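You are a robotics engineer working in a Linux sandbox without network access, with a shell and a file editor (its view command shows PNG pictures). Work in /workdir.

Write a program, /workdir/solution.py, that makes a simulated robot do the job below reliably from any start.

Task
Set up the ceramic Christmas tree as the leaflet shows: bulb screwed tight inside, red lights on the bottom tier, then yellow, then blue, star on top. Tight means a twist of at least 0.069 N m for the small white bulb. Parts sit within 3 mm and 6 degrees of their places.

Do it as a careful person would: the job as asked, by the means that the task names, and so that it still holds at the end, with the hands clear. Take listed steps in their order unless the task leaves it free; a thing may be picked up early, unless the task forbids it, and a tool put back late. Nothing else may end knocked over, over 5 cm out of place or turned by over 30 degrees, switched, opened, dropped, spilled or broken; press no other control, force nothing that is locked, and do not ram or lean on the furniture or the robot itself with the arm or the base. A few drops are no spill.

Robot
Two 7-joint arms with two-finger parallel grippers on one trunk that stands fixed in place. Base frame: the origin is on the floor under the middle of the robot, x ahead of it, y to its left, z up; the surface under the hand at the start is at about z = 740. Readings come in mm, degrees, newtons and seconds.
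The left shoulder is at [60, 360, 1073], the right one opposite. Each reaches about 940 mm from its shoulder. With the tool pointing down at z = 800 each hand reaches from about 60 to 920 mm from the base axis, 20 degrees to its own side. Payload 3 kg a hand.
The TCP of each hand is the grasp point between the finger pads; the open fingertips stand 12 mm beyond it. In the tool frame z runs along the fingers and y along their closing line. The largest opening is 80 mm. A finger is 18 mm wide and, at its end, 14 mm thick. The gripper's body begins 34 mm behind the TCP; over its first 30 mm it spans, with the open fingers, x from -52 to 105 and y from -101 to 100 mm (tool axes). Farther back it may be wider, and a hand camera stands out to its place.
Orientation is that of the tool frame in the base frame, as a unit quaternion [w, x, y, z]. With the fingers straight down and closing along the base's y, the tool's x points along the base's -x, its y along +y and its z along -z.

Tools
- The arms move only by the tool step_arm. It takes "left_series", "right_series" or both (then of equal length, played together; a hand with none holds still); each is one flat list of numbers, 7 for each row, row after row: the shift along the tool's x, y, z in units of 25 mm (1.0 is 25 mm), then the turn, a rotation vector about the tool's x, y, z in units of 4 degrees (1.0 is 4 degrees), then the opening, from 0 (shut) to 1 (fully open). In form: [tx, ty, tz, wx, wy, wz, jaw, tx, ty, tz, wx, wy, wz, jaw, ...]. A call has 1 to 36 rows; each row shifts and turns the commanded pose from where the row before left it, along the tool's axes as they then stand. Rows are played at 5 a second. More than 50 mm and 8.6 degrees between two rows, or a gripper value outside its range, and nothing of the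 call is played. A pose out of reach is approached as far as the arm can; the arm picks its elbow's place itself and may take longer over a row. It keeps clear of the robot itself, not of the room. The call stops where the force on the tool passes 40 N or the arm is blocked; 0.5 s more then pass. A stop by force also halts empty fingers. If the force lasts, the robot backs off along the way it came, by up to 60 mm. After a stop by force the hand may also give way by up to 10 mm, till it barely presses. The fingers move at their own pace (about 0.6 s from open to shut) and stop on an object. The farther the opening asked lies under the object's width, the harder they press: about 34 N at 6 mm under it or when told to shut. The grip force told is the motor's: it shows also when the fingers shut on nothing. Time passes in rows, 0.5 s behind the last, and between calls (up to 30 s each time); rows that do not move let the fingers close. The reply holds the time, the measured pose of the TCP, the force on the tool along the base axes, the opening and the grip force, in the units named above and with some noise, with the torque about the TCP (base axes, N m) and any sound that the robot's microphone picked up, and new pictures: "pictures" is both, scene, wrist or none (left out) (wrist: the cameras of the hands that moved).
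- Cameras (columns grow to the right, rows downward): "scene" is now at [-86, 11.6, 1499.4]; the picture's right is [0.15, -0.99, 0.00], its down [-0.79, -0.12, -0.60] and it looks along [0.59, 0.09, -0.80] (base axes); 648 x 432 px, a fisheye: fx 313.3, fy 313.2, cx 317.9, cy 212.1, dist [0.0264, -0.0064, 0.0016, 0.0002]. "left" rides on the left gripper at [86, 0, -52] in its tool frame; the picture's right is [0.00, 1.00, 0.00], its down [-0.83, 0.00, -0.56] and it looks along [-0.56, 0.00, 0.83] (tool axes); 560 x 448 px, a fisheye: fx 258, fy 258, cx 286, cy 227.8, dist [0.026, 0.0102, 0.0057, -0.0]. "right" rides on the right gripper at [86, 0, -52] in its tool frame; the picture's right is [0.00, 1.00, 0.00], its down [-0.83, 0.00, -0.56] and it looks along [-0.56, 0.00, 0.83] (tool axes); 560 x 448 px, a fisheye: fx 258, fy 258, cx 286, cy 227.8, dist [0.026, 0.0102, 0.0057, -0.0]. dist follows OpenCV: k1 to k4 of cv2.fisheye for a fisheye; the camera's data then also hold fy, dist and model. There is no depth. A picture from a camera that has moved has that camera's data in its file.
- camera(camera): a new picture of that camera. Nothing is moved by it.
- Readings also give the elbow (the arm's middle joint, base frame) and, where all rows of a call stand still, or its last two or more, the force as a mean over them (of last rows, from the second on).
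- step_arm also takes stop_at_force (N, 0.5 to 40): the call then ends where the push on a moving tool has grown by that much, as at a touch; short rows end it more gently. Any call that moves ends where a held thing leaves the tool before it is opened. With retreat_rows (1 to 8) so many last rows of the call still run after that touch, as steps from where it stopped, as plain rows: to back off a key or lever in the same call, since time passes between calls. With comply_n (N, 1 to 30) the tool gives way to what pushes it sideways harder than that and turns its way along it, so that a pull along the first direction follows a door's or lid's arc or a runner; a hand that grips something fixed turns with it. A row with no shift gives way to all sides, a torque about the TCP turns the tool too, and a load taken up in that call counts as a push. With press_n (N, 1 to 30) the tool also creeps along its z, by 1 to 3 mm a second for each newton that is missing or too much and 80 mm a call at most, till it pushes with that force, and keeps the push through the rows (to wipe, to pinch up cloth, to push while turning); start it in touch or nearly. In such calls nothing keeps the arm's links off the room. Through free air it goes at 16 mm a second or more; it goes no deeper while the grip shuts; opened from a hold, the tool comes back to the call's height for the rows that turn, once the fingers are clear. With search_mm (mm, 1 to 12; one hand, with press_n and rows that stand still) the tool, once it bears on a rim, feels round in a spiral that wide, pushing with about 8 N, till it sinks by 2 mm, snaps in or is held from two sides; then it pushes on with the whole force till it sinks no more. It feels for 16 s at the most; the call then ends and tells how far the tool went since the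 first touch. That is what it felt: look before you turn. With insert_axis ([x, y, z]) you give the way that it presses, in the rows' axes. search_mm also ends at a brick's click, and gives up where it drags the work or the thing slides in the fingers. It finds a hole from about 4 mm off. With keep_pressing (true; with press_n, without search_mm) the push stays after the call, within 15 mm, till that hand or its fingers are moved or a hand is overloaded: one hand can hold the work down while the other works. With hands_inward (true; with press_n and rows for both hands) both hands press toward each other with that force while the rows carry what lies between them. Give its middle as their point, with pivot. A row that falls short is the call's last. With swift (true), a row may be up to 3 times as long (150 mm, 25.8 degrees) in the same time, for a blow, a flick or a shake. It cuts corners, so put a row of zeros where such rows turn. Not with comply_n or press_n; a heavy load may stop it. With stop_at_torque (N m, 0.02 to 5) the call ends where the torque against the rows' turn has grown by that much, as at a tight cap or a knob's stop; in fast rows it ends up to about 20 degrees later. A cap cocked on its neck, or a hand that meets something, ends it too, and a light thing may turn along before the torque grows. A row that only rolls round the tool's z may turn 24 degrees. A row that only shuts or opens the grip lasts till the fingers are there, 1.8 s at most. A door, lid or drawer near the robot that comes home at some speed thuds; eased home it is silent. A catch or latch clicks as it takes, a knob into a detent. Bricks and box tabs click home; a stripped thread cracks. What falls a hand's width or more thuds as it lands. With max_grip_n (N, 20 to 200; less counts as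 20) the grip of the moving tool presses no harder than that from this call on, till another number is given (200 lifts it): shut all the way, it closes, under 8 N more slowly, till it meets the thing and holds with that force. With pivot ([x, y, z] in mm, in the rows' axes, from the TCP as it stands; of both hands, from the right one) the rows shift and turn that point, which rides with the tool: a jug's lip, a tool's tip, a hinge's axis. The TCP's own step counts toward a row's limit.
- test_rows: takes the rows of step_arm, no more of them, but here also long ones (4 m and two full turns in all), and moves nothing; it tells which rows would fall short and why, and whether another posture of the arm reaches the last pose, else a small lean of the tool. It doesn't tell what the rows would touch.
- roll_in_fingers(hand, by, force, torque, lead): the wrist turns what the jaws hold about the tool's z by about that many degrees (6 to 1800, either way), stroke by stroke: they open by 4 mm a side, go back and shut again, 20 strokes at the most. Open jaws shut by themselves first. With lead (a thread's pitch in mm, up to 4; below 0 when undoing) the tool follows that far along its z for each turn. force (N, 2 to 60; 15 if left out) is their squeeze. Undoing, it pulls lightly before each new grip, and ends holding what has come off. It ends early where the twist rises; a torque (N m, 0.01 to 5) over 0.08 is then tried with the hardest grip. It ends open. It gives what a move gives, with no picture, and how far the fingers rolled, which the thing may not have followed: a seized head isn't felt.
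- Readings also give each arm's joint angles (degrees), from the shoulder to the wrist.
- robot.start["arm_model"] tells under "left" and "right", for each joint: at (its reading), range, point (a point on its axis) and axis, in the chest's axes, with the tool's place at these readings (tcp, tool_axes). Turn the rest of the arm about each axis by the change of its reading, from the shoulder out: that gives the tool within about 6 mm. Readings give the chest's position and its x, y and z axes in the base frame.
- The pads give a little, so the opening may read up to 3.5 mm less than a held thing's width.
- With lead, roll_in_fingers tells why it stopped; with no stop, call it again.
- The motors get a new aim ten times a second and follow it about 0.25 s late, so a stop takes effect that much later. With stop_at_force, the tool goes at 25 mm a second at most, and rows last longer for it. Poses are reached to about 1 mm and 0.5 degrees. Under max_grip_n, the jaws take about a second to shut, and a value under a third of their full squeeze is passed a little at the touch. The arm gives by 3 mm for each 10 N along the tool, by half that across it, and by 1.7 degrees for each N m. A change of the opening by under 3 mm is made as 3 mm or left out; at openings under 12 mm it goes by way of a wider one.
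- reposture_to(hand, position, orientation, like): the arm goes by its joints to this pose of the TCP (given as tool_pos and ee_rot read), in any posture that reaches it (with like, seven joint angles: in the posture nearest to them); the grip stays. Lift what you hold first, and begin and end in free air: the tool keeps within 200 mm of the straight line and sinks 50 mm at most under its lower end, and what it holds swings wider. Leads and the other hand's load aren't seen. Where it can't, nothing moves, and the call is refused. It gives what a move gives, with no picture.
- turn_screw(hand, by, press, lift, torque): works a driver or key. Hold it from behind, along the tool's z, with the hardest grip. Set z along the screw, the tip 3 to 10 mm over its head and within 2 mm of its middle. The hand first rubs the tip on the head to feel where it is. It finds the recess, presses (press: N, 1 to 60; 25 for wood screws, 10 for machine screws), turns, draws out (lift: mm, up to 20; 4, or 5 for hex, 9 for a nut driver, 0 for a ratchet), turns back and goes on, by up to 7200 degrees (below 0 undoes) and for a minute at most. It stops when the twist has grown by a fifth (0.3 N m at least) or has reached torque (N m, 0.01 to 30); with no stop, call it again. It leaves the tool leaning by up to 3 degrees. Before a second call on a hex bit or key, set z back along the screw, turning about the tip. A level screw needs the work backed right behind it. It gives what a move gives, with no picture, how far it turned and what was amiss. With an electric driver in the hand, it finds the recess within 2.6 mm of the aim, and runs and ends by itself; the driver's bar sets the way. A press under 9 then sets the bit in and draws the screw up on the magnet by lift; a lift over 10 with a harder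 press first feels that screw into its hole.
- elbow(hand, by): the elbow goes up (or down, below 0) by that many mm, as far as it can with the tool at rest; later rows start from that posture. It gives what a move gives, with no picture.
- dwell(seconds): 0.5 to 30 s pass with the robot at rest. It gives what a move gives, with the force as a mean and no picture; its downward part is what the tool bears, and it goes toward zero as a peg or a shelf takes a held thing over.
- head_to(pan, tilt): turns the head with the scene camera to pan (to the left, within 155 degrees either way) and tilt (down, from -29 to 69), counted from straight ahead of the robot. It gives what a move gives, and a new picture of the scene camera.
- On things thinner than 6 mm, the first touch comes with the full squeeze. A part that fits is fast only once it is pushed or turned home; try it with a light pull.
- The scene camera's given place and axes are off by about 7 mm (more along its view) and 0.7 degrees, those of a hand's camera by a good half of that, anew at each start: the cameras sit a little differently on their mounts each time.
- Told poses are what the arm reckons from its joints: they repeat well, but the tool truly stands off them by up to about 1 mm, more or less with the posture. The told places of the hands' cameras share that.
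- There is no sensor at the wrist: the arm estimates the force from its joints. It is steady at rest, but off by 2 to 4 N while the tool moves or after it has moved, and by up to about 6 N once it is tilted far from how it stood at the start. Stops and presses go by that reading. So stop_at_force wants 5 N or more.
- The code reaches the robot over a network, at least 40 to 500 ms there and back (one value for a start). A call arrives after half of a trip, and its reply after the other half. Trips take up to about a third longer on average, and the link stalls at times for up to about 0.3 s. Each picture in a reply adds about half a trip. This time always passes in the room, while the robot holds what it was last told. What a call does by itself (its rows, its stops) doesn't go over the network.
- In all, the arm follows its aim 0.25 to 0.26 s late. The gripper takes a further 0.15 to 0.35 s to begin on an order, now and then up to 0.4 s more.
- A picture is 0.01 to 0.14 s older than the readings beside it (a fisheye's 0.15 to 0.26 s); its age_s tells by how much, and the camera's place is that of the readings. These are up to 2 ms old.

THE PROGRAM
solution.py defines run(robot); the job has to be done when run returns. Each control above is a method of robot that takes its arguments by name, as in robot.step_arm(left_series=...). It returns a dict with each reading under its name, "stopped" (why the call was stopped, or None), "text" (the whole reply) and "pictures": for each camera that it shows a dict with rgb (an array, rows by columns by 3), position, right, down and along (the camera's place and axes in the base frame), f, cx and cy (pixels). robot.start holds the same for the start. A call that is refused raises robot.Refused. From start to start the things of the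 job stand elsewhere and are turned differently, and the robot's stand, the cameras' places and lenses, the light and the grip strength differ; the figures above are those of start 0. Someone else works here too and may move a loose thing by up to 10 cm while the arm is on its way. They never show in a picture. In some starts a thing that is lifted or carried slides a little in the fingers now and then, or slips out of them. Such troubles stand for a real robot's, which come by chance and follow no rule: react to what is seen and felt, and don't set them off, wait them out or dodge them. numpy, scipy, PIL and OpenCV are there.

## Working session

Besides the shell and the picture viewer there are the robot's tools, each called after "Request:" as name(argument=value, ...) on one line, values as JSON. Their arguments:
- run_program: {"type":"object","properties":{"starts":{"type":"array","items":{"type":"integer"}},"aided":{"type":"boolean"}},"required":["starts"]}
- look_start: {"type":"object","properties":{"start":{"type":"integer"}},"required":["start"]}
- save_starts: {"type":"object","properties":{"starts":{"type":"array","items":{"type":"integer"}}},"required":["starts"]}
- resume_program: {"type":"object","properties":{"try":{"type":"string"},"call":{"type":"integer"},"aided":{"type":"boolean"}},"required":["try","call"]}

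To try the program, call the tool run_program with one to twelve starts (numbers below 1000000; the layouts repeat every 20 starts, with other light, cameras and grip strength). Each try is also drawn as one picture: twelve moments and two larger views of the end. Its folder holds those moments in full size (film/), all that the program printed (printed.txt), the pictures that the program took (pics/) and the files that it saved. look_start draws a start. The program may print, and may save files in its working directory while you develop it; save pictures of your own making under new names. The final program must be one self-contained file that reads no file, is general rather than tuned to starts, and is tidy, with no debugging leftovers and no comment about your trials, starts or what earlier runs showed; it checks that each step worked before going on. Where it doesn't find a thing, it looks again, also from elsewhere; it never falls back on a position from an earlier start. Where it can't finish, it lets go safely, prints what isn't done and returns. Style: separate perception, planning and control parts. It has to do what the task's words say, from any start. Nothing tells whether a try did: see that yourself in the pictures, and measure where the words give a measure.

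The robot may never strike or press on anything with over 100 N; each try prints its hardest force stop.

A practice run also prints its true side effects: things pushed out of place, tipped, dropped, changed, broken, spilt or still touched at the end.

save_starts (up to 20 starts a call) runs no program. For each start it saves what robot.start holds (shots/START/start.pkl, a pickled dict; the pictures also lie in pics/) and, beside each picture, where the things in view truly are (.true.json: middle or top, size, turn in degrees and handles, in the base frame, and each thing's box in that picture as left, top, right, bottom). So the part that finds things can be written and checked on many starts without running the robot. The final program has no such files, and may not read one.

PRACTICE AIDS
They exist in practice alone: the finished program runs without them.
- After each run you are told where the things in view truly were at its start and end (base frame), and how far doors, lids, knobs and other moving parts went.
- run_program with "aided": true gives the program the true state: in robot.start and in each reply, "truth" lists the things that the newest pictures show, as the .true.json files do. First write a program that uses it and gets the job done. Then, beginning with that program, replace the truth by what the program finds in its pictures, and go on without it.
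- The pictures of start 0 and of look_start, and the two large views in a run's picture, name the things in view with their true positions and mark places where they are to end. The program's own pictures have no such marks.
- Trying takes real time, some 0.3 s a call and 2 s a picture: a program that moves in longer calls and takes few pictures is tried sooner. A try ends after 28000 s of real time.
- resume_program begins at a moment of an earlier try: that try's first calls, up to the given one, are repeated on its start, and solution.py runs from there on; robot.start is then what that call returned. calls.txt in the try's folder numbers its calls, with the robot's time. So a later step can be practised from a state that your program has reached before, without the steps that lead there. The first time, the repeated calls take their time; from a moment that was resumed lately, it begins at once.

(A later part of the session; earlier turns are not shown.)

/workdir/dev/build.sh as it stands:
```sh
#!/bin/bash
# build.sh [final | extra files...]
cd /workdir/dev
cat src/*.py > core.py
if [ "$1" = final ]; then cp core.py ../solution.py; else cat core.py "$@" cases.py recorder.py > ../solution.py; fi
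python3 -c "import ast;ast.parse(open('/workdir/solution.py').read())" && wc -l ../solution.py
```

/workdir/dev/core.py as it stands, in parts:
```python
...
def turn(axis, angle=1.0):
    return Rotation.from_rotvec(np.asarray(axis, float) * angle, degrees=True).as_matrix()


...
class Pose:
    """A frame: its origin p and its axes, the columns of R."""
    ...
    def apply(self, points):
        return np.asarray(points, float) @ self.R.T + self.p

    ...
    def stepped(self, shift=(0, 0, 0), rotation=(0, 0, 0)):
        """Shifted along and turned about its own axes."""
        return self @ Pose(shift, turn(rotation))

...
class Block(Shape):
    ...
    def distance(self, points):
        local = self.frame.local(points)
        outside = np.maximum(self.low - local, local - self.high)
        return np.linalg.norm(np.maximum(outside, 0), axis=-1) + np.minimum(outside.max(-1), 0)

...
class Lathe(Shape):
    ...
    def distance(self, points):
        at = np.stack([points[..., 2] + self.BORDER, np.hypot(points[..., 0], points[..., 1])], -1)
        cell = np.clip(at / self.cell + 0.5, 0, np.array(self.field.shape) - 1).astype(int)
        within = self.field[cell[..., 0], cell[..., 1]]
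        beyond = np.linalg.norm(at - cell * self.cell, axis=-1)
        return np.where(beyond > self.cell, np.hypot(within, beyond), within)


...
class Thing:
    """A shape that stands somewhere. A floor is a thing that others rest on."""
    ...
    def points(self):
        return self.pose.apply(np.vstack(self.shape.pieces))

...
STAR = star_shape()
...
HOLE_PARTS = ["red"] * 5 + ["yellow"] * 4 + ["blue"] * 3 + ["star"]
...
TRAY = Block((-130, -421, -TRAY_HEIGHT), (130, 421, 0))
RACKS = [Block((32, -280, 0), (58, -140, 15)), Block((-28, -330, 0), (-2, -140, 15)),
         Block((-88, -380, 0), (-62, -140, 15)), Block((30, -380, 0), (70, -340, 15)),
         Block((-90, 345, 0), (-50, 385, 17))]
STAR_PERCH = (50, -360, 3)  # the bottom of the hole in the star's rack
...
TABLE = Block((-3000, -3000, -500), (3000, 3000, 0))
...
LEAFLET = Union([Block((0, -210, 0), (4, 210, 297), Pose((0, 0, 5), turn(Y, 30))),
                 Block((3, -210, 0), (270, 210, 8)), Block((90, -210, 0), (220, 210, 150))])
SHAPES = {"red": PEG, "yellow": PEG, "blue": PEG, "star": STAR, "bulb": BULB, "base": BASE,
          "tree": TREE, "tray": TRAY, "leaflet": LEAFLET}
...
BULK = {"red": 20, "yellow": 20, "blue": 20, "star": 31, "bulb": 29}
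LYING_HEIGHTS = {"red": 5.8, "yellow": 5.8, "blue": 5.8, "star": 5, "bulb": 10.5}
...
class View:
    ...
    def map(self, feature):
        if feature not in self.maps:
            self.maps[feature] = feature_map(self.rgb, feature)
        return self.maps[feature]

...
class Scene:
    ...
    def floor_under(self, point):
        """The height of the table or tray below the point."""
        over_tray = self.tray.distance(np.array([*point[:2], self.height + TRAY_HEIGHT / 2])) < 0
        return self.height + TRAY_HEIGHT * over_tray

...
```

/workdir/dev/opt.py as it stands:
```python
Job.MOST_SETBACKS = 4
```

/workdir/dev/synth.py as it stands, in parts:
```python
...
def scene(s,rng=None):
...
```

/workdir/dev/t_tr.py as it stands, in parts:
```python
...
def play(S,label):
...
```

View /workdir/dev/a.png

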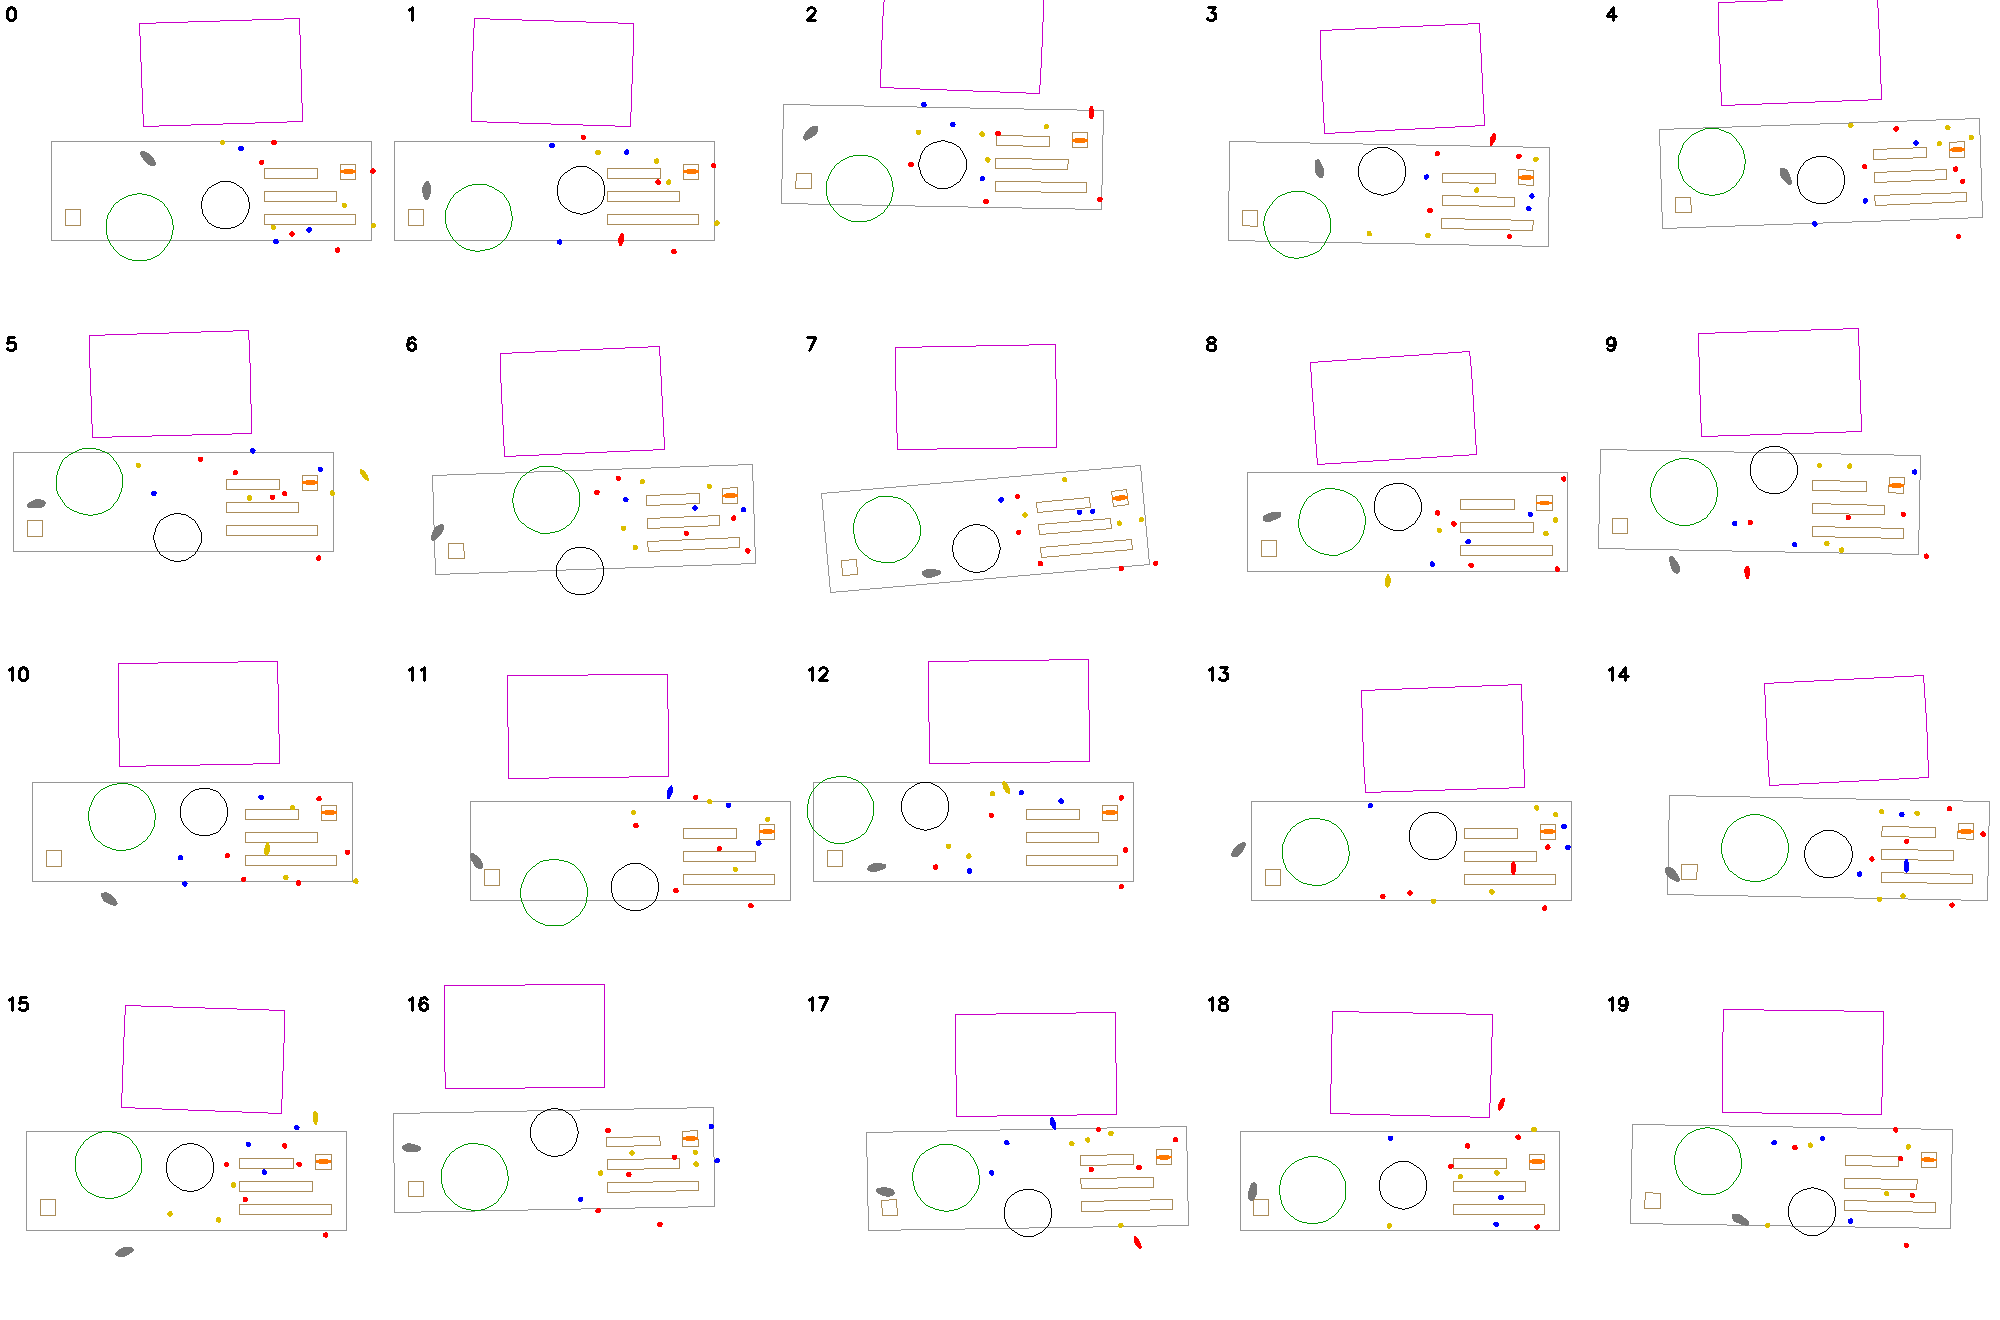

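```bash
cd /workdir/dev; export OMP_NUM_THREADS=1 OPENBLAS_NUM_THREADS=1; cat > t_rand.py <<'EOF'
from t_tr import *
def rscene(seed):
    g=np.random.default_rng(seed); U=g.uniform
    S=scene(0); tt=Pose((U(570,680),U(-20,211),749),turn(Z,U(-3,3)))
    S.tray=Thing('tray',TRAY,tt,True); S.table=Thing('table',TABLE,tt.stepped(-9*Z),True); S.racks=[Thing('rack',r,tt) for r in RACKS]
    S.leaflet=Thing('leaflet',LEAFLET,tt.stepped((U(165,185),U(-130,150),-9),U(-3,3)*Z)); S.loose=[]
    placed=[*S.racks,S.leaflet]
    def place(name,xs,ys,lying=False,gap=3):
        while True:
            c=tt.apply((U(*xs),U(*ys),0)); R=turn(Z,U(0,360))
            if lying:
                R=R@turn(Y,90); c[2]=S.floor_under(c)+LYING_HEIGHTS[name]; t=Thing(name,SHAPES[name],Pose(c-BULK[name]*R[:,2],R))
                if S.tray.distance(t.points()).min()<-0.5: continue
            else:
                c[2]=S.floor_under(c); t=Thing(name,SHAPES[name],Pose(c,R))
                if S.tray.distance(t.points()).min()<-0.5: continue
            if all(o.distance(t.points()).min()>(gap if o.name in('rack','leaflet') else 12) and t.distance(o.middle)>0 for o in placed): placed.append(t); return t
    S.base=place('base',(-125,85),(-70,130)); S.tree=place('tree',(-110,60),(120,350))
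    S.loose.append(place('bulb',(-187,85),(90,455),True,1))
    S.loose.append(Thing('star',STAR,Pose(tt.apply(STAR_PERCH),tt.R@turn(Z,-90))))
    for n in HOLE_PARTS[:-1]:
        ly=g.random()<0.07
        S.loose.append(place(n,(-185,180) if ly else (-150,140),(-470,80) if ly else (-425,80),ly,0.5 if ly else 3))
    return S
if __name__=='__main__':
  for s in map(int,sys.argv[1:]): play(rscene(s),s)
EOF
nohup python3 t_rand.py $(seq 100 159) > o1.txt 2>&1 &
nohup python3 t_rand.py $(seq 160 219) > o2.txt 2>&1 &
echo "Job.MOST_SETBACKS = 6" > opt.py; ./build.sh devlog.py opt.py; sleep 45; cat o1.txt o2.txt
```

```text
2364 ../solution.py
100 [ 0 27  8 10] slowest 0.5 asides 2 trees 6  32s
160 [ 0 30 11  5] slowest 0.5 asides 3 trees 1  26s
```

Request:
run_program(starts=[100,103,105,106,109,110,112,113,114,115,116,121])

```text
start 100: the program ran to its end; ended at 1136 s after 578 calls; force stops 0; side effects: none; picture: runs/034_start100/film.png
truly, at the start (base frame, mm): tree base middle [552.0, -7.0, 770.0], turned -117.0 degrees; ceramic tree middle [494.0, 219.0, 842.0], turned 27.0 degrees; red peg light middle [476.0, -182.0, 766.0], turned 146.0 degrees; red peg light middle [717.0, -135.0, 766.0], turned -9.0 degrees; red peg light middle [642.0, -395.0, 757.0], turned 80.0 degrees; red peg light middle [665.0, -102.0, 766.0], turned -177.0 degrees; red peg light middle [434.0, -302.0, 757.0], turned 46.0 degrees; yellow peg light middle [494.0, -133.0, 766.0], turned 51.0 degrees; yellow peg light middle [498.0, -396.0, 757.0], turned -76.0 degrees; yellow peg light middle [717.0, 1.0, 766.0], turned -162.0 degrees; yellow peg light middle [552.0, -320.0, 766.0], turned -100.0 degrees; blue peg light middle [456.0, -140.0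, 757.0], turned 53.0 degrees; blue peg light middle [701.0, -48.0, 766.0], turned 36.0 degrees; blue peg light middle [487.0, -227.0, 766.0], turned -99.0 degrees; orange star middle [640.0, -330.0, 780.0], turned -90.0 degrees; small white bulb middle [675.0, 197.0, 759.0], turned 1.0 degrees
truly, at the end (base frame, mm): tree base middle [551.0, -7.0, 770.0], turned -117.0 degrees; ceramic tree middle [552.0, -9.0, 876.0], turned -13.0 degrees; red peg light middle [469.0, -15.0, 805.0], turned 117.0 degrees; red peg light middle [624.0, -50.0, 805.0], turned 142.0 degrees; red peg light middle [520.0, 69.0, 805.0], turned -98.0 degrees; red peg light middle [533.0, -89.0, 805.0], turned 95.0 degrees; red peg light middle [615.0, 47.0, 805.0], turned -87.0 degrees; yellow peg light middle [603.0, 24.0, 847.0], turned -102.0 degrees; yellow peg light middle [520.0, 44.0, 847.0], turned 61.0 degrees; yellow peg light middle [501.0, -39.0, 847.0], turned -40.0 degrees; yellow peg light middle [584.0, -59.0, 847.0], turned 170.0 degrees; blue peg light middle [543.0, -47.0, 887.0], turned 39.0 degrees; blue peg light middle [523.0, 20.0, 887.0], turned -152.0 degrees; blue peg light middle [590.0, 4.0, 887.0], turned 97.0 degrees; orange star middle [552.0, -7.0, 987.0], turned -13.0 degrees
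real 1350 s, cpu 78 s

start 103: the program ran to its end; ended at 1123 s after 644 calls; force stops 0; side effects: none; picture: runs/034_start103/film.png
truly, at the start (base frame, mm): tree base middle [641.0, 107.0, 770.0], turned -114.0 degrees; ceramic tree middle [501.0, 330.0, 842.0], turned 97.0 degrees; red peg light middle [725.0, -184.0, 746.0], turned -104.0 degrees; red peg light middle [688.0, -38.0, 766.0], turned 83.0 degrees; red peg light middle [681.0, -253.0, 766.0], turned 82.0 degrees; red peg light middle [538.0, -19.0, 766.0], turned -106.0 degrees; red peg light middle [470.0, -228.0, 766.0], turned -74.0 degrees; yellow peg light middle [477.0, 141.0, 766.0], turned 55.0 degrees; yellow peg light middle [592.0, -142.0, 766.0], turned -40.0 degrees; yellow peg light middle [473.0, -14.0, 766.0], turned -53.0 degrees; yellow peg light middle [673.0, -298.0, 766.0], turned 6.0 degrees; blue peg light middle [543.0, -279.0, 766.0], turned 173.0 degrees; blue peg light middle [626.0, -9.0, 766.0], turned -110.0 degrees; blue peg light middle [576.0, -287.0, 766.0], turned -108.0 degrees; orange star middle [625.0, -272.0, 780.0], turned -91.0 degrees; small white bulb middle [648.0, 273.0, 759.0], turned -33.0 degrees
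truly, at the end (base frame, mm): tree base middle [640.0, 107.0, 770.0], turned -114.0 degrees; ceramic tree middle [641.0, 110.0, 876.0], turned 177.0 degrees; red peg light middle [645.0, 191.0, 805.0], turned -168.0 degrees; red peg light middle [686.0, 38.0, 805.0], turned 140.0 degrees; red peg light middle [563.0, 138.0, 805.0], turned -170.0 degrees; red peg light middle [588.0, 43.0, 805.0], turned -46.0 degrees; yellow peg light middle [596.0, 68.0, 847.0], turned 173.0 degrees; yellow peg light middle [601.0, 153.0, 847.0], turned 92.0 degrees; yellow peg light middle [681.0, 63.0, 847.0], turned 21.0 degrees; blue peg light middle [642.0, 148.0, 887.0], turned 77.0 degrees; blue peg light middle [674.0, 86.0, 887.0], turned -97.0 degrees; blue peg light middle [605.0, 90.0, 887.0], turned -81.0 degrees; orange star middle [640.0, 108.0, 987.0], turned -3.0 degrees
real 1381 s, cpu 78 s

start 105: the program ran to its end; ended at 1015 s after 552 calls; force stops 0; side effects: none; picture: runs/034_start105/film.png
truly, at the start (base frame, mm): tree base middle [546.0, 119.0, 770.0], turned -131.0 degrees; ceramic tree middle [693.0, 351.0, 842.0], turned -169.0 degrees; red peg light middle [662.0, -163.0, 766.0], turned 147.0 degrees; red peg light middle [652.0, -131.0, 766.0], turned -5.0 degrees; red peg light middle [752.0, 59.0, 766.0], turned 59.0 degrees; red peg light middle [717.0, -33.0, 766.0], turned 100.0 degrees; red peg light middle [492.0, -252.0, 757.0], turned 135.0 degrees; yellow peg light middle [736.0, 222.0, 766.0], turned 179.0 degrees; yellow peg light middle [650.0, -70.0, 766.0], turned 165.0 degrees; yellow peg light middle [710.0, -373.0, 746.0], turned -55.0 degrees; yellow peg light middle [663.0, -288.0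, 766.0], turned -171.0 degrees; blue peg light middle [662.0, 181.0, 766.0], turned 113.0 degrees; blue peg light middle [774.0, -79.0, 757.0], turned -156.0 degrees; blue peg light middle [725.0, -257.0, 766.0], turned -84.0 degrees; orange star middle [690.0, -230.0, 780.0], turned -90.0 degrees; small white bulb middle [634.0, 491.0, 759.0], turned 8.0 degrees
truly, at the end (base frame, mm): tree base middle [547.0, 119.0, 770.0], turned -131.0 degrees; ceramic tree middle [545.0, 121.0, 876.0], turned -169.0 degrees; red peg light middle [511.0, 44.0, 805.0], turned -156.0 degrees; red peg light middle [530.0, 201.0, 805.0], turned -85.0 degrees; red peg light middle [607.0, 63.0, 805.0], turned 176.0 degrees; red peg light middle [463.0, 129.0, 805.0], turned 95.0 degrees; yellow peg light middle [579.0, 169.0, 847.0], turned 131.0 degrees; yellow peg light middle [513.0, 70.0, 847.0], turned 42.0 degrees; yellow peg light middle [496.0, 153.0, 847.0], turned -138.0 degrees; yellow peg light middle [595.0, 86.0, 847.0], turned -144.0 degrees; blue peg light middle [538.0, 158.0, 887.0], turned 152.0 degrees; blue peg light middle [516.0, 93.0, 887.0], turned 157.0 degrees; blue peg light middle [583.0, 107.0, 887.0], turned -42.0 degrees; orange star middle [546.0, 119.0, 987.0], turned -169.0 degrees
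real 1271 s, cpu 73 s

start 106: the program ran to its end; ended at 1036 s after 574 calls; force stops 0; side effects: none; picture: runs/034_start106/film.png
truly, at the start (base frame, mm): tree base middle [458.0, 112.0, 770.0], turned -79.0 degrees; ceramic tree middle [645.0, 201.0, 842.0], turned 1.0 degrees; red peg light middle [597.0, -292.0, 766.0], turned 85.0 degrees; red peg light middle [701.0, 12.0, 766.0], turned 146.0 degrees; red peg light middle [665.0, 68.0, 766.0], turned 21.0 degrees; red peg light middle [557.0, -167.0, 766.0], turned 80.0 degrees; red peg light middle [511.0, -329.0, 766.0], turned 166.0 degrees; yellow peg light middle [520.0, -33.0, 766.0], turned -97.0 degrees; yellow peg light middle [570.0, -2.0, 766.0], turned 13.0 degrees; yellow peg light middle [681.0, -228.0, 766.0], turned 100.0 degrees; yellow peg light middle [693.0, -52.0, 766.0], turned 166.0 degrees; blue peg light middle [624.0, -190.0, 766.0], turned 4.0 degrees; blue peg light middle [619.0, -318.0, 766.0], turned -105.0 degrees; blue peg light middle [646.0, -8.0, 766.0], turned 95.0 degrees; orange star middle [656.0, -282.0, 780.0], turned -88.0 degrees; small white bulb middle [560.0, 488.0, 759.0], turned 56.0 degrees
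truly, at the end (base frame, mm): tree base middle [497.0, 101.0, 770.0], turned -79.0 degrees; ceramic tree middle [498.0, 100.0, 876.0], turned 2.0 degrees; red peg light middle [545.0, 170.0, 805.0], turned -18.0 degrees; red peg light middle [419.0, 73.0, 805.0], turned 88.0 degrees; red peg light middle [447.0, 167.0, 805.0], turned -157.0 degrees; red peg light middle [578.0, 78.0, 805.0], turned -113.0 degrees; red peg light middle [500.0, 19.0, 805.0], turned 152.0 degrees; yellow peg light middle [457.0, 57.0, 847.0], turned -113.0 degrees; yellow peg light middle [542.0, 60.0, 847.0], turned 14.0 degrees; yellow peg light middle [454.0, 143.0, 847.0], turned -108.0 degrees; yellow peg light middle [539.0, 145.0, 847.0], turned -28.0 degrees; blue peg light middle [532.0, 123.0, 887.0], turned -143.0 degrees; blue peg light middle [499.0, 62.0, 887.0], turned -103.0 degrees; blue peg light middle [462.0, 120.0, 887.0], turned -52.0 degrees; orange star middle [498.0, 102.0, 987.0], turned 1.0 degrees
real 1227 s, cpu 61 s

start 109: the program ran to its end; ended at 1222 s after 676 calls; force stops 0; side effects: none; picture: runs/034_start109/film.png
truly, at the start (base frame, mm): tree base middle [724.0, 129.0, 770.0], turned 0.0 degrees; ceramic tree middle [666.0, 365.0, 842.0], turned -22.0 degrees; red peg light middle [599.0, -67.0, 766.0], turned -21.0 degrees; red peg light middle [586.0, 191.0, 766.0], turned -160.0 degrees; red peg light middle [454.0, 199.0, 746.0], turned 92.0 degrees; red peg light middle [607.0, -212.0, 766.0], turned 119.0 degrees; red peg light middle [497.0, -273.0, 757.0], turned 13.0 degrees; yellow peg light middle [735.0, 9.0, 766.0], turned 162.0 degrees; yellow peg light middle [734.0, -71.0, 766.0],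 turned 28.0 degrees; yellow peg light middle [530.0, -11.0, 766.0], turned -60.0 degrees; yellow peg light middle [513.0, -49.0, 766.0], turned 41.0 degrees; blue peg light middle [718.0, -242.0, 766.0], turned 54.0 degrees; blue peg light middle [527.0, 74.0, 766.0], turned 123.0 degrees; blue peg light middle [583.0, 232.0, 766.0], turned -10.0 degrees; orange star middle [683.0, -194.0, 780.0], turned -91.0 degrees; small white bulb middle [474.0, 391.0, 750.0], turned -63.0 degrees
truly, at the end (base frame, mm): tree base middle [724.0, 129.0, 770.0], turned 0.0 degrees; ceramic tree middle [727.0, 130.0, 876.0], turned 152.0 degrees; red peg light middle [669.0, 188.0, 805.0], turned -64.0 degrees; red peg light middle [808.0, 113.0, 805.0], turned -57.0 degrees; red peg light middle [651.0, 92.0, 805.0], turned 135.0 degrees; red peg light middle [737.0, 46.0, 805.0], turned -135.0 degrees; yellow peg light middle [743.0, 71.0, 847.0], turned -179.0 degrees; yellow peg light middle [709.0, 185.0, 847.0], turned -90.0 degrees; yellow peg light middle [668.0, 111.0, 847.0], turned -179.0 degrees; blue peg light middle [686.0, 127.0, 887.0], turned -34.0 degrees; blue peg light middle [744.0, 163.0, 887.0], turned 125.0 degrees; blue peg light middle [747.0, 94.0, 887.0], turned -142.0 degrees; orange star middle [726.0, 128.0, 987.0], turned -28.0 degrees
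real 1569 s, cpu 86 s

start 110: the program ran to its end; ended at 1494 s after 725 calls; force stops 0; side effects: none; picture: runs/034_start110/film.png
truly, at the start (base frame, mm): tree base middle [692.0, 49.0, 770.0], turned 32.0 degrees; ceramic tree middle [679.0, 266.0, 842.0], turned 66.0 degrees; red peg light middle [515.0, -55.0, 766.0], turned -175.0 degrees; red peg light middle [586.0, -328.0, 766.0], turned -66.0 degrees; red peg light middle [727.0, -253.0, 766.0], turned 93.0 degrees; red peg light middle [577.0, -12.0, 766.0], turned -105.0 degrees; red peg light middle [505.0, -199.0, 757.0], turned 177.0 degrees; yellow peg light middle [704.0, -184.0, 766.0], turned -14.0 degrees; yellow peg light middle [595.0, -117.0, 755.0], turned 79.0 degrees; yellow peg light middle [510.0, -350.0, 757.0], turned 159.0 degrees; yellow peg light middle [520.0, -166.0, 766.0], turned -47.0 degrees; blue peg light middle [503.0, 100.0, 757.0], turned -34.0 degrees; blue peg light middle [572.0, 111.0, 766.0], turned 96.0 degrees; blue peg light middle [731.0, -101.0, 766.0], turned -62.0 degrees; orange star middle [690.0, -280.0, 780.0], turned -90.0 degrees; small white bulb middle [463.0, 299.0, 750.0], turned -28.0 degrees
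truly, at the end (base frame, mm): tree base middle [692.0, 48.0, 770.0], turned 32.0 degrees; ceramic tree middle [694.0, 47.0, 876.0], turned 26.0 degrees; red peg light middle [620.0, 88.0, 805.0], turned -104.0 degrees; red peg light middle [633.0, -9.0, 805.0], turned 4.0 degrees; red peg light middle [729.0, -26.0, 805.0], turned 29.0 degrees; red peg light middle [708.0, 131.0, 805.0], turned 115.0 degrees; yellow peg light middle [673.0, -8.0, 847.0], turned -124.0 degrees; yellow peg light middle [749.0, 29.0, 847.0], turned -140.0 degrees; yellow peg light middle [637.0, 68.0, 847.0], turned -130.0 degrees; blue peg light middle [653.0, 52.0, 887.0], turned 122.0 degrees; blue peg light middle [710.0, 13.0, 887.0], turned -35.0 degrees; orange star middle [693.0, 49.0, 987.0], turned -155.0 degrees
Looking again: the fingers met something at the tree.
real 1677 s, cpu 99 s

start 112: the program ran to its end; ended at 1441 s after 708 calls; force stops 0; side effects: none; picture: runs/034_start112/film.png
truly, at the start (base frame, mm): tree base middle [707.0, 257.0, 770.0], turned 26.0 degrees; ceramic tree middle [698.0, 480.0, 842.0], turned 102.0 degrees; red peg light middle [683.0, 83.0, 766.0], turned 128.0 degrees; red peg light middle [547.0, 230.0, 766.0], turned -85.0 degrees; red peg light middle [592.0, -270.0, 766.0], turned -16.0 degrees; red peg light middle [729.0, -259.0, 766.0], turned 104.0 degrees; red peg light middle [496.0, -259.0, 757.0], turned -7.0 degrees; yellow peg light middle [756.0, 43.0, 755.0], turned 124.0 degrees; yellow peg light middle [602.0, 196.0, 766.0], turned -33.0 degrees; yellow peg light middle [576.0, 142.0, 766.0], turned 48.0 degrees; yellow peg light middle [740.0, 80.0, 766.0], turned -113.0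 degrees; blue peg light middle [721.0, -101.0, 766.0], turned 148.0 degrees; blue peg light middle [537.0, 140.0, 766.0], turned 106.0 degrees; blue peg light middle [743.0, 4.0, 766.0], turned 102.0 degrees; orange star middle [690.0, -230.0, 780.0], turned -90.0 degrees; small white bulb middle [546.0, 384.0, 759.0], turned -170.0 degrees
truly, at the end (base frame, mm): tree base middle [707.0, 257.0, 770.0], turned 26.0 degrees; ceramic tree middle [706.0, 259.0, 876.0], turned -139.0 degrees; red peg light middle [631.0, 225.0, 805.0], turned 1.0 degrees; red peg light middle [714.0, 175.0, 805.0], turned 101.0 degrees; red peg light middle [788.0, 238.0, 805.0], turned 160.0 degrees; red peg light middle [653.0, 320.0, 805.0], turned -56.0 degrees; yellow peg light middle [647.0, 262.0, 847.0], turned -110.0 degrees; yellow peg light middle [703.0, 198.0, 847.0], turned 68.0 degrees; yellow peg light middle [711.0, 317.0, 847.0], turned -30.0 degrees; yellow peg light middle [767.0, 253.0, 847.0], turned 33.0 degrees; blue peg light middle [746.0, 265.0, 887.0], turned -38.0 degrees; blue peg light middle [694.0, 220.0, 887.0], turned 43.0 degrees; blue peg light middle [681.0, 287.0, 887.0], turned 127.0 degrees; orange star middle [707.0, 257.0, 987.0], turned -139.0 degrees
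Looking again: the right arm doesn't reach there.
real 1643 s, cpu 82 s

start 113: the program ran to its end; ended at 1064 s after 590 calls; force stops 0; side effects: none; picture: runs/034_start113/film.png
truly, at the start (base frame, mm): tree base middle [629.0, -27.0, 770.0], turned -152.0 degrees; ceramic tree middle [587.0, 282.0, 842.0], turned -101.0 degrees; red peg light middle [470.0, 105.0, 766.0], turned 0.0 degrees; red peg light middle [600.0, -329.0, 766.0], turned 102.0 degrees; red peg light middle [479.0, 34.0, 766.0], turned 51.0 degrees; red peg light middle [545.0, -238.0, 755.0], turned -89.0 degrees; red peg light middle [439.0, -321.0, 757.0], turned -172.0 degrees; yellow peg light middle [482.0, -182.0, 766.0], turned -168.0 degrees; yellow peg light middle [685.0, -350.0, 766.0], turned -7.0 degrees; yellow peg light middle [703.0, -300.0, 766.0], turned 84.0 degrees; yellow peg light middle [457.0, -28.0, 757.0], turned 42.0 degrees; blue peg light middle [709.0, 138.0, 766.0], turned -76.0 degrees; blue peg light middle [654.0, -372.0, 766.0], turned 125.0 degrees; blue peg light middle [599.0, -382.0, 766.0], turned 110.0 degrees; orange star middle [640.0, -330.0, 780.0], turned -90.0 degrees; small white bulb middle [593.0, 484.0, 750.0], turned -134.0 degrees
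truly, at the end (base frame, mm): tree base middle [629.0, -27.0, 770.0], turned -152.0 degrees; ceramic tree middle [628.0, -27.0, 876.0], turned -65.0 degrees; red peg light middle [554.0, -61.0, 805.0], turned -170.0 degrees; red peg light middle [712.0, -43.0, 805.0], turned -112.0 degrees; red peg light middle [574.0, 35.0, 805.0], turned 90.0 degrees; red peg light middle [640.0, -109.0, 805.0], turned -124.0 degrees; red peg light middle [670.0, 46.0, 805.0], turned 79.0 degrees; yellow peg light middle [574.0, -6.0, 847.0], turned -7.0 degrees; yellow peg light middle [609.0, -83.0, 847.0], turned -72.0 degrees; yellow peg light middle [686.0, -47.0, 847.0], turned 80.0 degrees; yellow peg light middle [651.0, 30.0, 847.0], turned -114.0 degrees; blue peg light middle [593.0, -43.0, 887.0], turned 10.0 degrees; blue peg light middle [634.0, 13.0, 887.0], turned -61.0 degrees; blue peg light middle [663.0, -49.0, 887.0], turned 134.0 degrees; orange star middle [630.0, -26.0, 987.0], turned -65.0 degrees
real 1300 s, cpu 70 s

start 114: the program ran to its end; ended at 1107 s after 587 calls; force stops 0; side effects: none; picture: runs/034_start114/film.png
truly, at the start (base frame, mm): tree base middle [581.0, -15.0, 770.0], turned -91.0 degrees; ceramic tree middle [597.0, 178.0, 842.0], turned 59.0 degrees; red peg light middle [702.0, -333.0, 766.0], turned 69.0 degrees; red peg light middle [568.0, -129.0, 766.0], turned -162.0 degrees; red peg light middle [615.0, -220.0, 766.0], turned 59.0 degrees; red peg light middle [634.0, -422.0, 766.0], turned 171.0 degrees; red peg light middle [447.0, -340.0, 757.0], turned -74.0 degrees; yellow peg light middle [693.0, -154.0, 766.0], turned 83.0 degrees; yellow peg light middle [462.0, -148.0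, 757.0], turned 131.0 degrees; yellow peg light middle [471.0, -211.0, 766.0], turned -16.0 degrees; yellow peg light middle [689.0, -247.0, 766.0], turned -45.0 degrees; blue peg light middle [550.0, -220.0, 755.0], turned -90.0 degrees; blue peg light middle [530.0, -97.0, 766.0], turned -130.0 degrees; blue peg light middle [685.0, -207.0, 766.0], turned -69.0 degrees; orange star middle [641.0, -376.0, 780.0], turned -91.0 degrees; small white bulb middle [527.0, 396.0, 759.0], turned 132.0 degrees
truly, at the end (base frame, mm): tree base middle [581.0, -15.0, 770.0], turned -92.0 degrees; ceramic tree middle [581.0, -18.0, 876.0], turned 19.0 degrees; red peg light middle [515.0, -66.0, 805.0], turned -46.0 degrees; red peg light middle [512.0, 31.0, 805.0], turned 54.0 degrees; red peg light middle [608.0, -94.0, 805.0], turned -29.0 degrees; red peg light middle [604.0, 63.0, 805.0], turned -160.0 degrees; yellow peg light middle [526.0, 10.0, 847.0], turned -34.0 degrees; yellow peg light middle [555.0, -70.0, 847.0], turned 165.0 degrees; yellow peg light middle [606.0, 38.0, 847.0], turned -147.0 degrees; yellow peg light middle [634.0, -42.0, 847.0], turned -10.0 degrees; blue peg light middle [594.0, -54.0, 887.0], turned 64.0 degrees; blue peg light middle [606.0, 14.0, 887.0], turned 34.0 degrees; blue peg light middle [542.0, -8.0, 887.0], turned 156.0 degrees; orange star middle [581.0, -16.0, 987.0], turned -161.0 degrees
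real 1351 s, cpu 76 s

start 115: the program ran to its end; ended at 1200 s after 592 calls; force stops 0; side effects: none; picture: runs/034_start115/film.png
truly, at the start (base frame, mm): tree base middle [625.0, 86.0, 770.0], turned 7.0 degrees; ceramic tree middle [632.0, 301.0, 842.0], turned 25.0 degrees; red peg light middle [633.0, -201.0, 766.0], turned -137.0 degrees; red peg light middle [541.0, -59.0, 766.0], turned -168.0 degrees; red peg light middle [682.0, -163.0, 766.0], turned 8.0 degrees; red peg light middle [633.0, -10.0, 766.0], turned 125.0 degrees; red peg light middle [447.0, -271.0, 757.0], turned 126.0 degrees; yellow peg light middle [487.0, 11.0, 766.0], turned 146.0 degrees; yellow peg light middle [579.0, -28.0, 766.0], turned 177.0 degrees; yellow peg light middle [503.0, 139.0, 766.0], turned -101.0 degrees; yellow peg light middle [756.0, -244.0, 746.0], turned -90.0 degrees; blue peg light middle [613.0, -109.0, 766.0], turned 114.0 degrees; blue peg light middle [730.0, -195.0, 757.0], turned 81.0 degrees; blue peg light middle [686.0, -67.0, 766.0], turned 121.0 degrees; orange star middle [640.0, -265.0, 780.0], turned -90.0 degrees; small white bulb middle [403.0, 259.0, 750.0], turned 17.0 degrees
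truly, at the end (base frame, mm): tree base middle [624.0, 86.0, 770.0], turned 7.0 degrees; ceramic tree middle [622.0, 85.0, 876.0], turned -75.0 degrees; red peg light middle [543.0, 63.0, 805.0], turned -31.0 degrees; red peg light middle [578.0, 155.0, 805.0], turned 134.0 degrees; red peg light middle [619.0, 3.0, 805.0], turned -23.0 degrees; red peg light middle [701.0, 56.0, 805.0], turned 108.0 degrees; red peg light middle [675.0, 151.0, 805.0], turned -9.0 degrees; yellow peg light middle [571.0, 115.0, 847.0], turned 132.0 degrees; yellow peg light middle [675.0, 56.0, 847.0], turned -107.0 degrees; yellow peg light middle [593.0, 33.0, 847.0], turned -11.0 degrees; yellow peg light middle [653.0, 138.0, 847.0], turned -90.0 degrees; blue peg light middle [584.0, 75.0, 887.0], turned 129.0 degrees; blue peg light middle [652.0, 58.0, 887.0], turned 141.0 degrees; blue peg light middle [633.0, 124.0, 887.0], turned -73.0 degrees; orange star middle [623.0, 86.0, 987.0], turned -75.0 degrees
real 1431 s, cpu 77 s

start 116: the program ran to its end; ended at 1688 s after 878 calls; force stops 0; side effects: none; picture: runs/034_start116/film.png
truly, at the start (base frame, mm): tree base middle [717.0, 180.0, 770.0], turned -69.0 degrees; ceramic tree middle [600.0, 390.0, 842.0], turned -110.0 degrees; red peg light middle [606.0, -16.0, 766.0], turned -160.0 degrees; red peg light middle [722.0, 39.0, 766.0], turned -17.0 degrees; red peg light middle [652.0, -136.0, 768.0], turned 53.0 degrees; red peg light middle [511.0, 65.0, 757.0], turned -153.0 degrees; red peg light middle [475.0, -98.0, 757.0], turned -13.0 degrees; yellow peg light middle [610.0, 58.0, 766.0], turned -51.0 degrees; yellow peg light middle [665.0, -191.0, 766.0], turned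 67.0 degrees; yellow peg light middle [634.0, -193.0, 766.0], turned -68.0 degrees; yellow peg light middle [663.0, -24.0, 766.0], turned -148.0 degrees; blue peg light middle [541.0, 111.0, 766.0], turned -22.0 degrees; blue peg light middle [733.0, -233.0, 766.0], turned 99.0 degrees; blue peg light middle [643.0, -248.0, 757.0], turned 45.0 degrees; orange star middle [701.0, -178.0, 780.0], turned -89.0 degrees; small white bulb middle [676.0, 556.0, 759.0], turned 175.0 degrees
truly, at the end (base frame, mm): tree base middle [716.0, 180.0, 770.0], turned -69.0 degrees; ceramic tree middle [718.0, 181.0, 876.0], turned 131.0 degrees; red peg light middle [684.0, 256.0, 805.0], turned -126.0 degrees; red peg light middle [634.0, 173.0, 805.0], turned 56.0 degrees; red peg light middle [788.0, 137.0, 805.0], turned 98.0 degrees; red peg light middle [698.0, 99.0, 805.0], turned -63.0 degrees; yellow peg light middle [657.0, 184.0, 847.0], turned -40.0 degrees; yellow peg light middle [713.0, 121.0, 847.0], turned 154.0 degrees; yellow peg light middle [777.0, 176.0, 847.0], turned 4.0 degrees; yellow peg light middle [721.0, 240.0, 847.0], turned -19.0 degrees; blue peg light middle [725.0, 141.0, 887.0], turned 110.0 degrees; blue peg light middle [679.0, 193.0, 887.0], turned -25.0 degrees; orange star middle [717.0, 180.0, 987.0], turned -49.0 degrees
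Looking again: the red is not where it was.
Looking again: the yellow part slipped out of the fingers.
Looking again: the yellow part slipped out of the fingers.
Looking again: no hand can take a yellow part.
real 1887 s, cpu 166 s

start 121: the program ran to its end; ended at 1647 s after 820 calls; force stops 0; side effects: none; picture: runs/034_start121/film.png
truly, at the start (base frame, mm): tree base middle [591.0, 110.0, 770.0], turned 79.0 degrees; ceramic tree middle [519.0, 379.0, 842.0], turned -101.0 degrees; red peg light middle [730.0, 104.0, 757.0], turned 73.0 degrees; red peg light middle [613.0, -93.0, 766.0], turned 94.0 degrees; red peg light middle [656.0, -239.0, 766.0], turned -95.0 degrees; red peg light middle [462.0, 4.0, 755.0], turned -100.0 degrees; red peg light middle [430.0, -135.0, 757.0], turned -23.0 degrees; yellow peg light middle [690.0, 65.0, 766.0], turned -24.0 degrees; yellow peg light middle [613.0, -121.0, 766.0], turned -39.0 degrees; yellow peg light middle [668.0, -89.0, 766.0], turned -38.0 degrees; yellow peg light middle [505.0, -248.0, 757.0], turned -120.0 degrees; blue peg light middle [692.0, -10.0, 766.0], turned -8.0 degrees; blue peg light middle [709.0, 186.0, 766.0], turned 170.0 degrees; blue peg light middle [455.0, 166.0, 757.0], turned 128.0 degrees; orange star middle [640.0, -180.0, 780.0], turned -90.0 degrees; small white bulb middle [591.0, 516.0, 759.0], turned 87.0 degrees
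truly, at the end (base frame, mm): tree base middle [590.0, 110.0, 770.0], turned 80.0 degrees; ceramic tree middle [591.0, 107.0, 876.0], turned 23.0 degrees; red peg light middle [609.0, 190.0, 805.0], turned -2.0 degrees; red peg light middle [623.0, 32.0, 805.0], turned -116.0 degrees; red peg light middle [519.0, 151.0, 805.0], turned 159.0 degrees; red peg light middle [528.0, 54.0, 805.0], turned -91.0 degrees; yellow peg light middle [646.0, 87.0, 847.0], turned -110.0 degrees; yellow peg light middle [535.0, 131.0, 847.0], turned 46.0 degrees; yellow peg light middle [568.0, 53.0, 847.0], turned -141.0 degrees; yellow peg light middle [612.0, 165.0, 847.0], turned -126.0 degrees; blue peg light middle [606.0, 72.0, 887.0], turned 31.0 degrees; blue peg light middle [550.0, 114.0, 887.0], turned 42.0 degrees; blue peg light middle [614.0, 141.0, 887.0], turned 75.0 degrees; orange star middle [590.0, 109.0, 987.0], turned -157.0 degrees
Looking again: the yellow part slipped out of the fingers.
real 1806 s, cpu 121 s
```

```bash
cd /workdir; for s in 100 103 105 106 109 110 112 113 114 115 116 121; do echo "== $s $(grep -E 'loose' runs/034_start$s/log.txt | tail -1 | cut -c1-140)"; grep -E "!!|stopped|refus" runs/034_start$s/log.txt | cut -c1-150; done; echo; cat dev/o1.txt dev/o2.txt | grep -cE "slowest"; cat dev/o1.txt dev/o2.txt | grep -E "!!!|LOOP|Trace|Error" | cut -c1-330; pgrep -af t_rand
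```

```text
== 100  578  1136    tray (589.5,28.3,749.1) tree (553.4,-7.8,783.1) base (553.4,-7.8,749.1) loose 0 filled 13
  80   246    stopped: the twist at the wrist rose to the torque asked for
== 103  644  1123    tray (583.5,87.0,748.5) tree (639.0,107.6,782.5) base (639.0,107.6,748.5) loose 0 filled 13
 133   314    stopped: the twist at the wrist rose to the torque asked for
== 105  552  1015    tray (639.0,128.7,749.3) tree (543.6,119.9,783.3) base (543.6,119.9,749.3) loose 0 filled 13
 100   270    stopped: the twist at the wrist rose to the torque asked for
== 106  574  1036    tray (593.6,75.2,749.1) tree (495.9,102.7,783.1) base (495.9,102.7,749.1) loose 0 filled 13
 100   267    stopped: the twist at the wrist rose to the torque asked for
== 109  676  1222    tray (636.3,166.3,749.7) tree (724.2,127.7,783.7) base (724.2,127.7,749.7) loose 0 filled 13
  78   234    stopped: the twist at the wrist rose to the torque asked for
== 110  725  1494    tray (640.0,79.1,749.7) tree (693.8,46.5,783.7) base (693.8,46.5,749.7) loose 0 filled 13
  80   261    stopped: the twist at the wrist rose to the torque asked for
 663  1379 !! the fingers met something at the tree q0.84
== 112  708  1441    tray (640.0,129.1,750.0) tree (706.0,258.7,784.0) base (706.0,258.7,750.0) loose 0 filled 13
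  99   288    stopped: the twist at the wrist rose to the torque asked for
 613  1257 !! the right arm doesn't reach there q0.75
== 113  589  1064    tray (589.2,29.3,749.6) tree (627.9,-24.8,783.6) base (627.9,-24.8,749.6) loose 0 filled 13
  81   235    stopped: the twist at the wrist rose to the torque asked for
 492   907 !! reposture_to was refused: it found no way there; nothing moved q0.90
== 114  587  1107    tray (600.0,-15.6,749.6) tree (578.6,-15.5,783.6) base (578.6,-15.5,749.6) loose 0 filled 13
 123   323    stopped: the twist at the wrist rose to the torque asked for
== 115  592  1200    tray (591.8,94.2,749.6) tree (622.0,86.3,783.6) base (622.0,86.3,749.6) loose 0 filled 13
  82   264    stopped: the twist at the wrist rose to the torque asked for
== 116  878  1688    tray (643.2,180.6,749.7) tree (717.9,180.9,783.7) base (717.9,180.9,749.7) loose 0 filled 13
  84   244    stopped: the twist at the wrist rose to the torque asked for
 112   307 !! the red is not where it was q0.36
 405   826    stopped: stopped in row 7 (left hand): the held thing left the tool; the commanded pose is now the measured one
 405   826 !! the yellow part slipped out of the fingers q0.86
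 580  1144    stopped: stopped in row 1 (left hand): the held thing left the tool; the commanded pose is now the measured one
 580  1144 !! the yellow part slipped out of the fingers q0.81
 607  1189 !! no hand can take a yellow part q0.71
== 121  820  1647    tray (589.8,178.7,750.0) tree (588.4,109.0,784.0) base (588.4,109.0,750.0) loose 0 filled 13
 100   297    stopped: the twist at the wrist rose to the torque asked for
 431   908    stopped: stopped in row 4 (left hand): the held thing left the tool; the commanded pose is now the measured one
 431   908 !! the yellow part slipped out of the fingers q0.80

120
107 [ 0 22  3  2] slowest 0.2 asides 2 trees 1  !!! no hand can take a yellow part after buL15(0 ASIDE517) buL0(1,0) TREEl[183,0|0] rL0(1,1) rR1(0,2) rL0(0,1) rR0(0,3) rR1(1,4) yL1(0,0) yL0(0,1) yL17(5 ASIDE314) yL4(0,1) 23s
108 [ 0 12  4  3] slowest 0.2 asides 3 trees 1  !!! no hand can take a red part after buL3(1,0) rL2(0 ASIDE337) yL3(0 ASIDE280) bL3(0 ASIDE296) TREEl[238,40|0] rL0(1,1) rR0(1,2) rR0(0,3) rL1(0,2) 63s
114 [ 0 14  2  3] slowest 0.4 asides 2 trees 1  !!! no hand can take a red part after buL0(2,1) yR2(0 ASIDE175) TREEl[293,0|0] rR0(0,1) rR0(0,2) rR0(0,3) rL12(1 ASIDE141) rL4(0,3) 53s
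115 [ 0 10  5  1] slowest 0.3 asides 1 trees 1  !!! no hand can take a red part after buL0(0,1) bR3(0 ASIDE157) TREEl[252,0|0] rL4(4,2) rL0(1,2) rR1(0,2) rR0(0,2) 42s
145 [ 0 16  7  3] slowest 0.3 asides 1 trees 1  !!! no hand can take a yellow part after buR0(1,1) TREEl[251,0|0] rL5(1,3) rL0(0,2) rR0(0,1) rR0(0,2) rL2(0 ASIDE381) rL0(0,2) yR0(1,1) yR0(1,1) yL1(1,0) 29s
147 [ 0 15  0  1] slowest 0.2 asides 1 trees 1  !!! no hand can take a red part after buL0(1,0) yL68(0 ASIDE201) TREEl[185,-40|0] rR1(0,2) rL0(1,1) rL0(1,2) rR0(0,2) 27s
155 [0 7 4 2 1] slowest 4.6 asides 0 trees 1  !!! there is no free way for the arm after buL0(1,0) TREEl[222,-40|0] rL0(2,1) rL0(1,1) rR0(0,2) rR7(1,1) rR7(1,3) 15s
174 [ 0 14 12  7] slowest 0.4 asides 2 trees 3  !!! no hand can take a blue part after,0|0] rL0(2,2) rL1(0,3) rL0(0,3) rR0(1,2) rR49(0 ASIDE278) TREEl[0,-90|0] rL5(0,4) yL0(1,0) yL0(0,2) yL1(1,2) TREEl[0,45|0] yL0(2,0) bL0(0,1) bL0(0,1) 39s
185 [ 0 20  8  6] slowest 1.2 asides 0 trees 1  !!! no hand can take a blue part after BASEr[30,0|0] buL0(0,0) TREEl[182,-40|0] rR0(2,1) rL1(0,2) rR1(0,4) rR7(0,0) rL0(0,2) yL0(1,0) yL0(1,0) yL0(1,2) yR0(0,1) bL7(4,0) bR0(1,0) 32s
201 [ 0 30  3  3] slowest 0.5 asides 2 trees 2  !!! no hand can take a blue part after0|0] rL5(4,3) rR0(1,2) rL7(0,0) rL1(0,2) rR8(0 ASIDE278) rR5(1,4) yR1(0,1) yL0(2,0) yR0(0,2) yR62(0 ASIDE360) TREEl[0,75|0] yL5(1,1) bL0(1,0) bL0(0,1) 36s
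205 [] slowest 0.0 asides 0 trees 0  !!! no hand can take a bulb part after 1s
```

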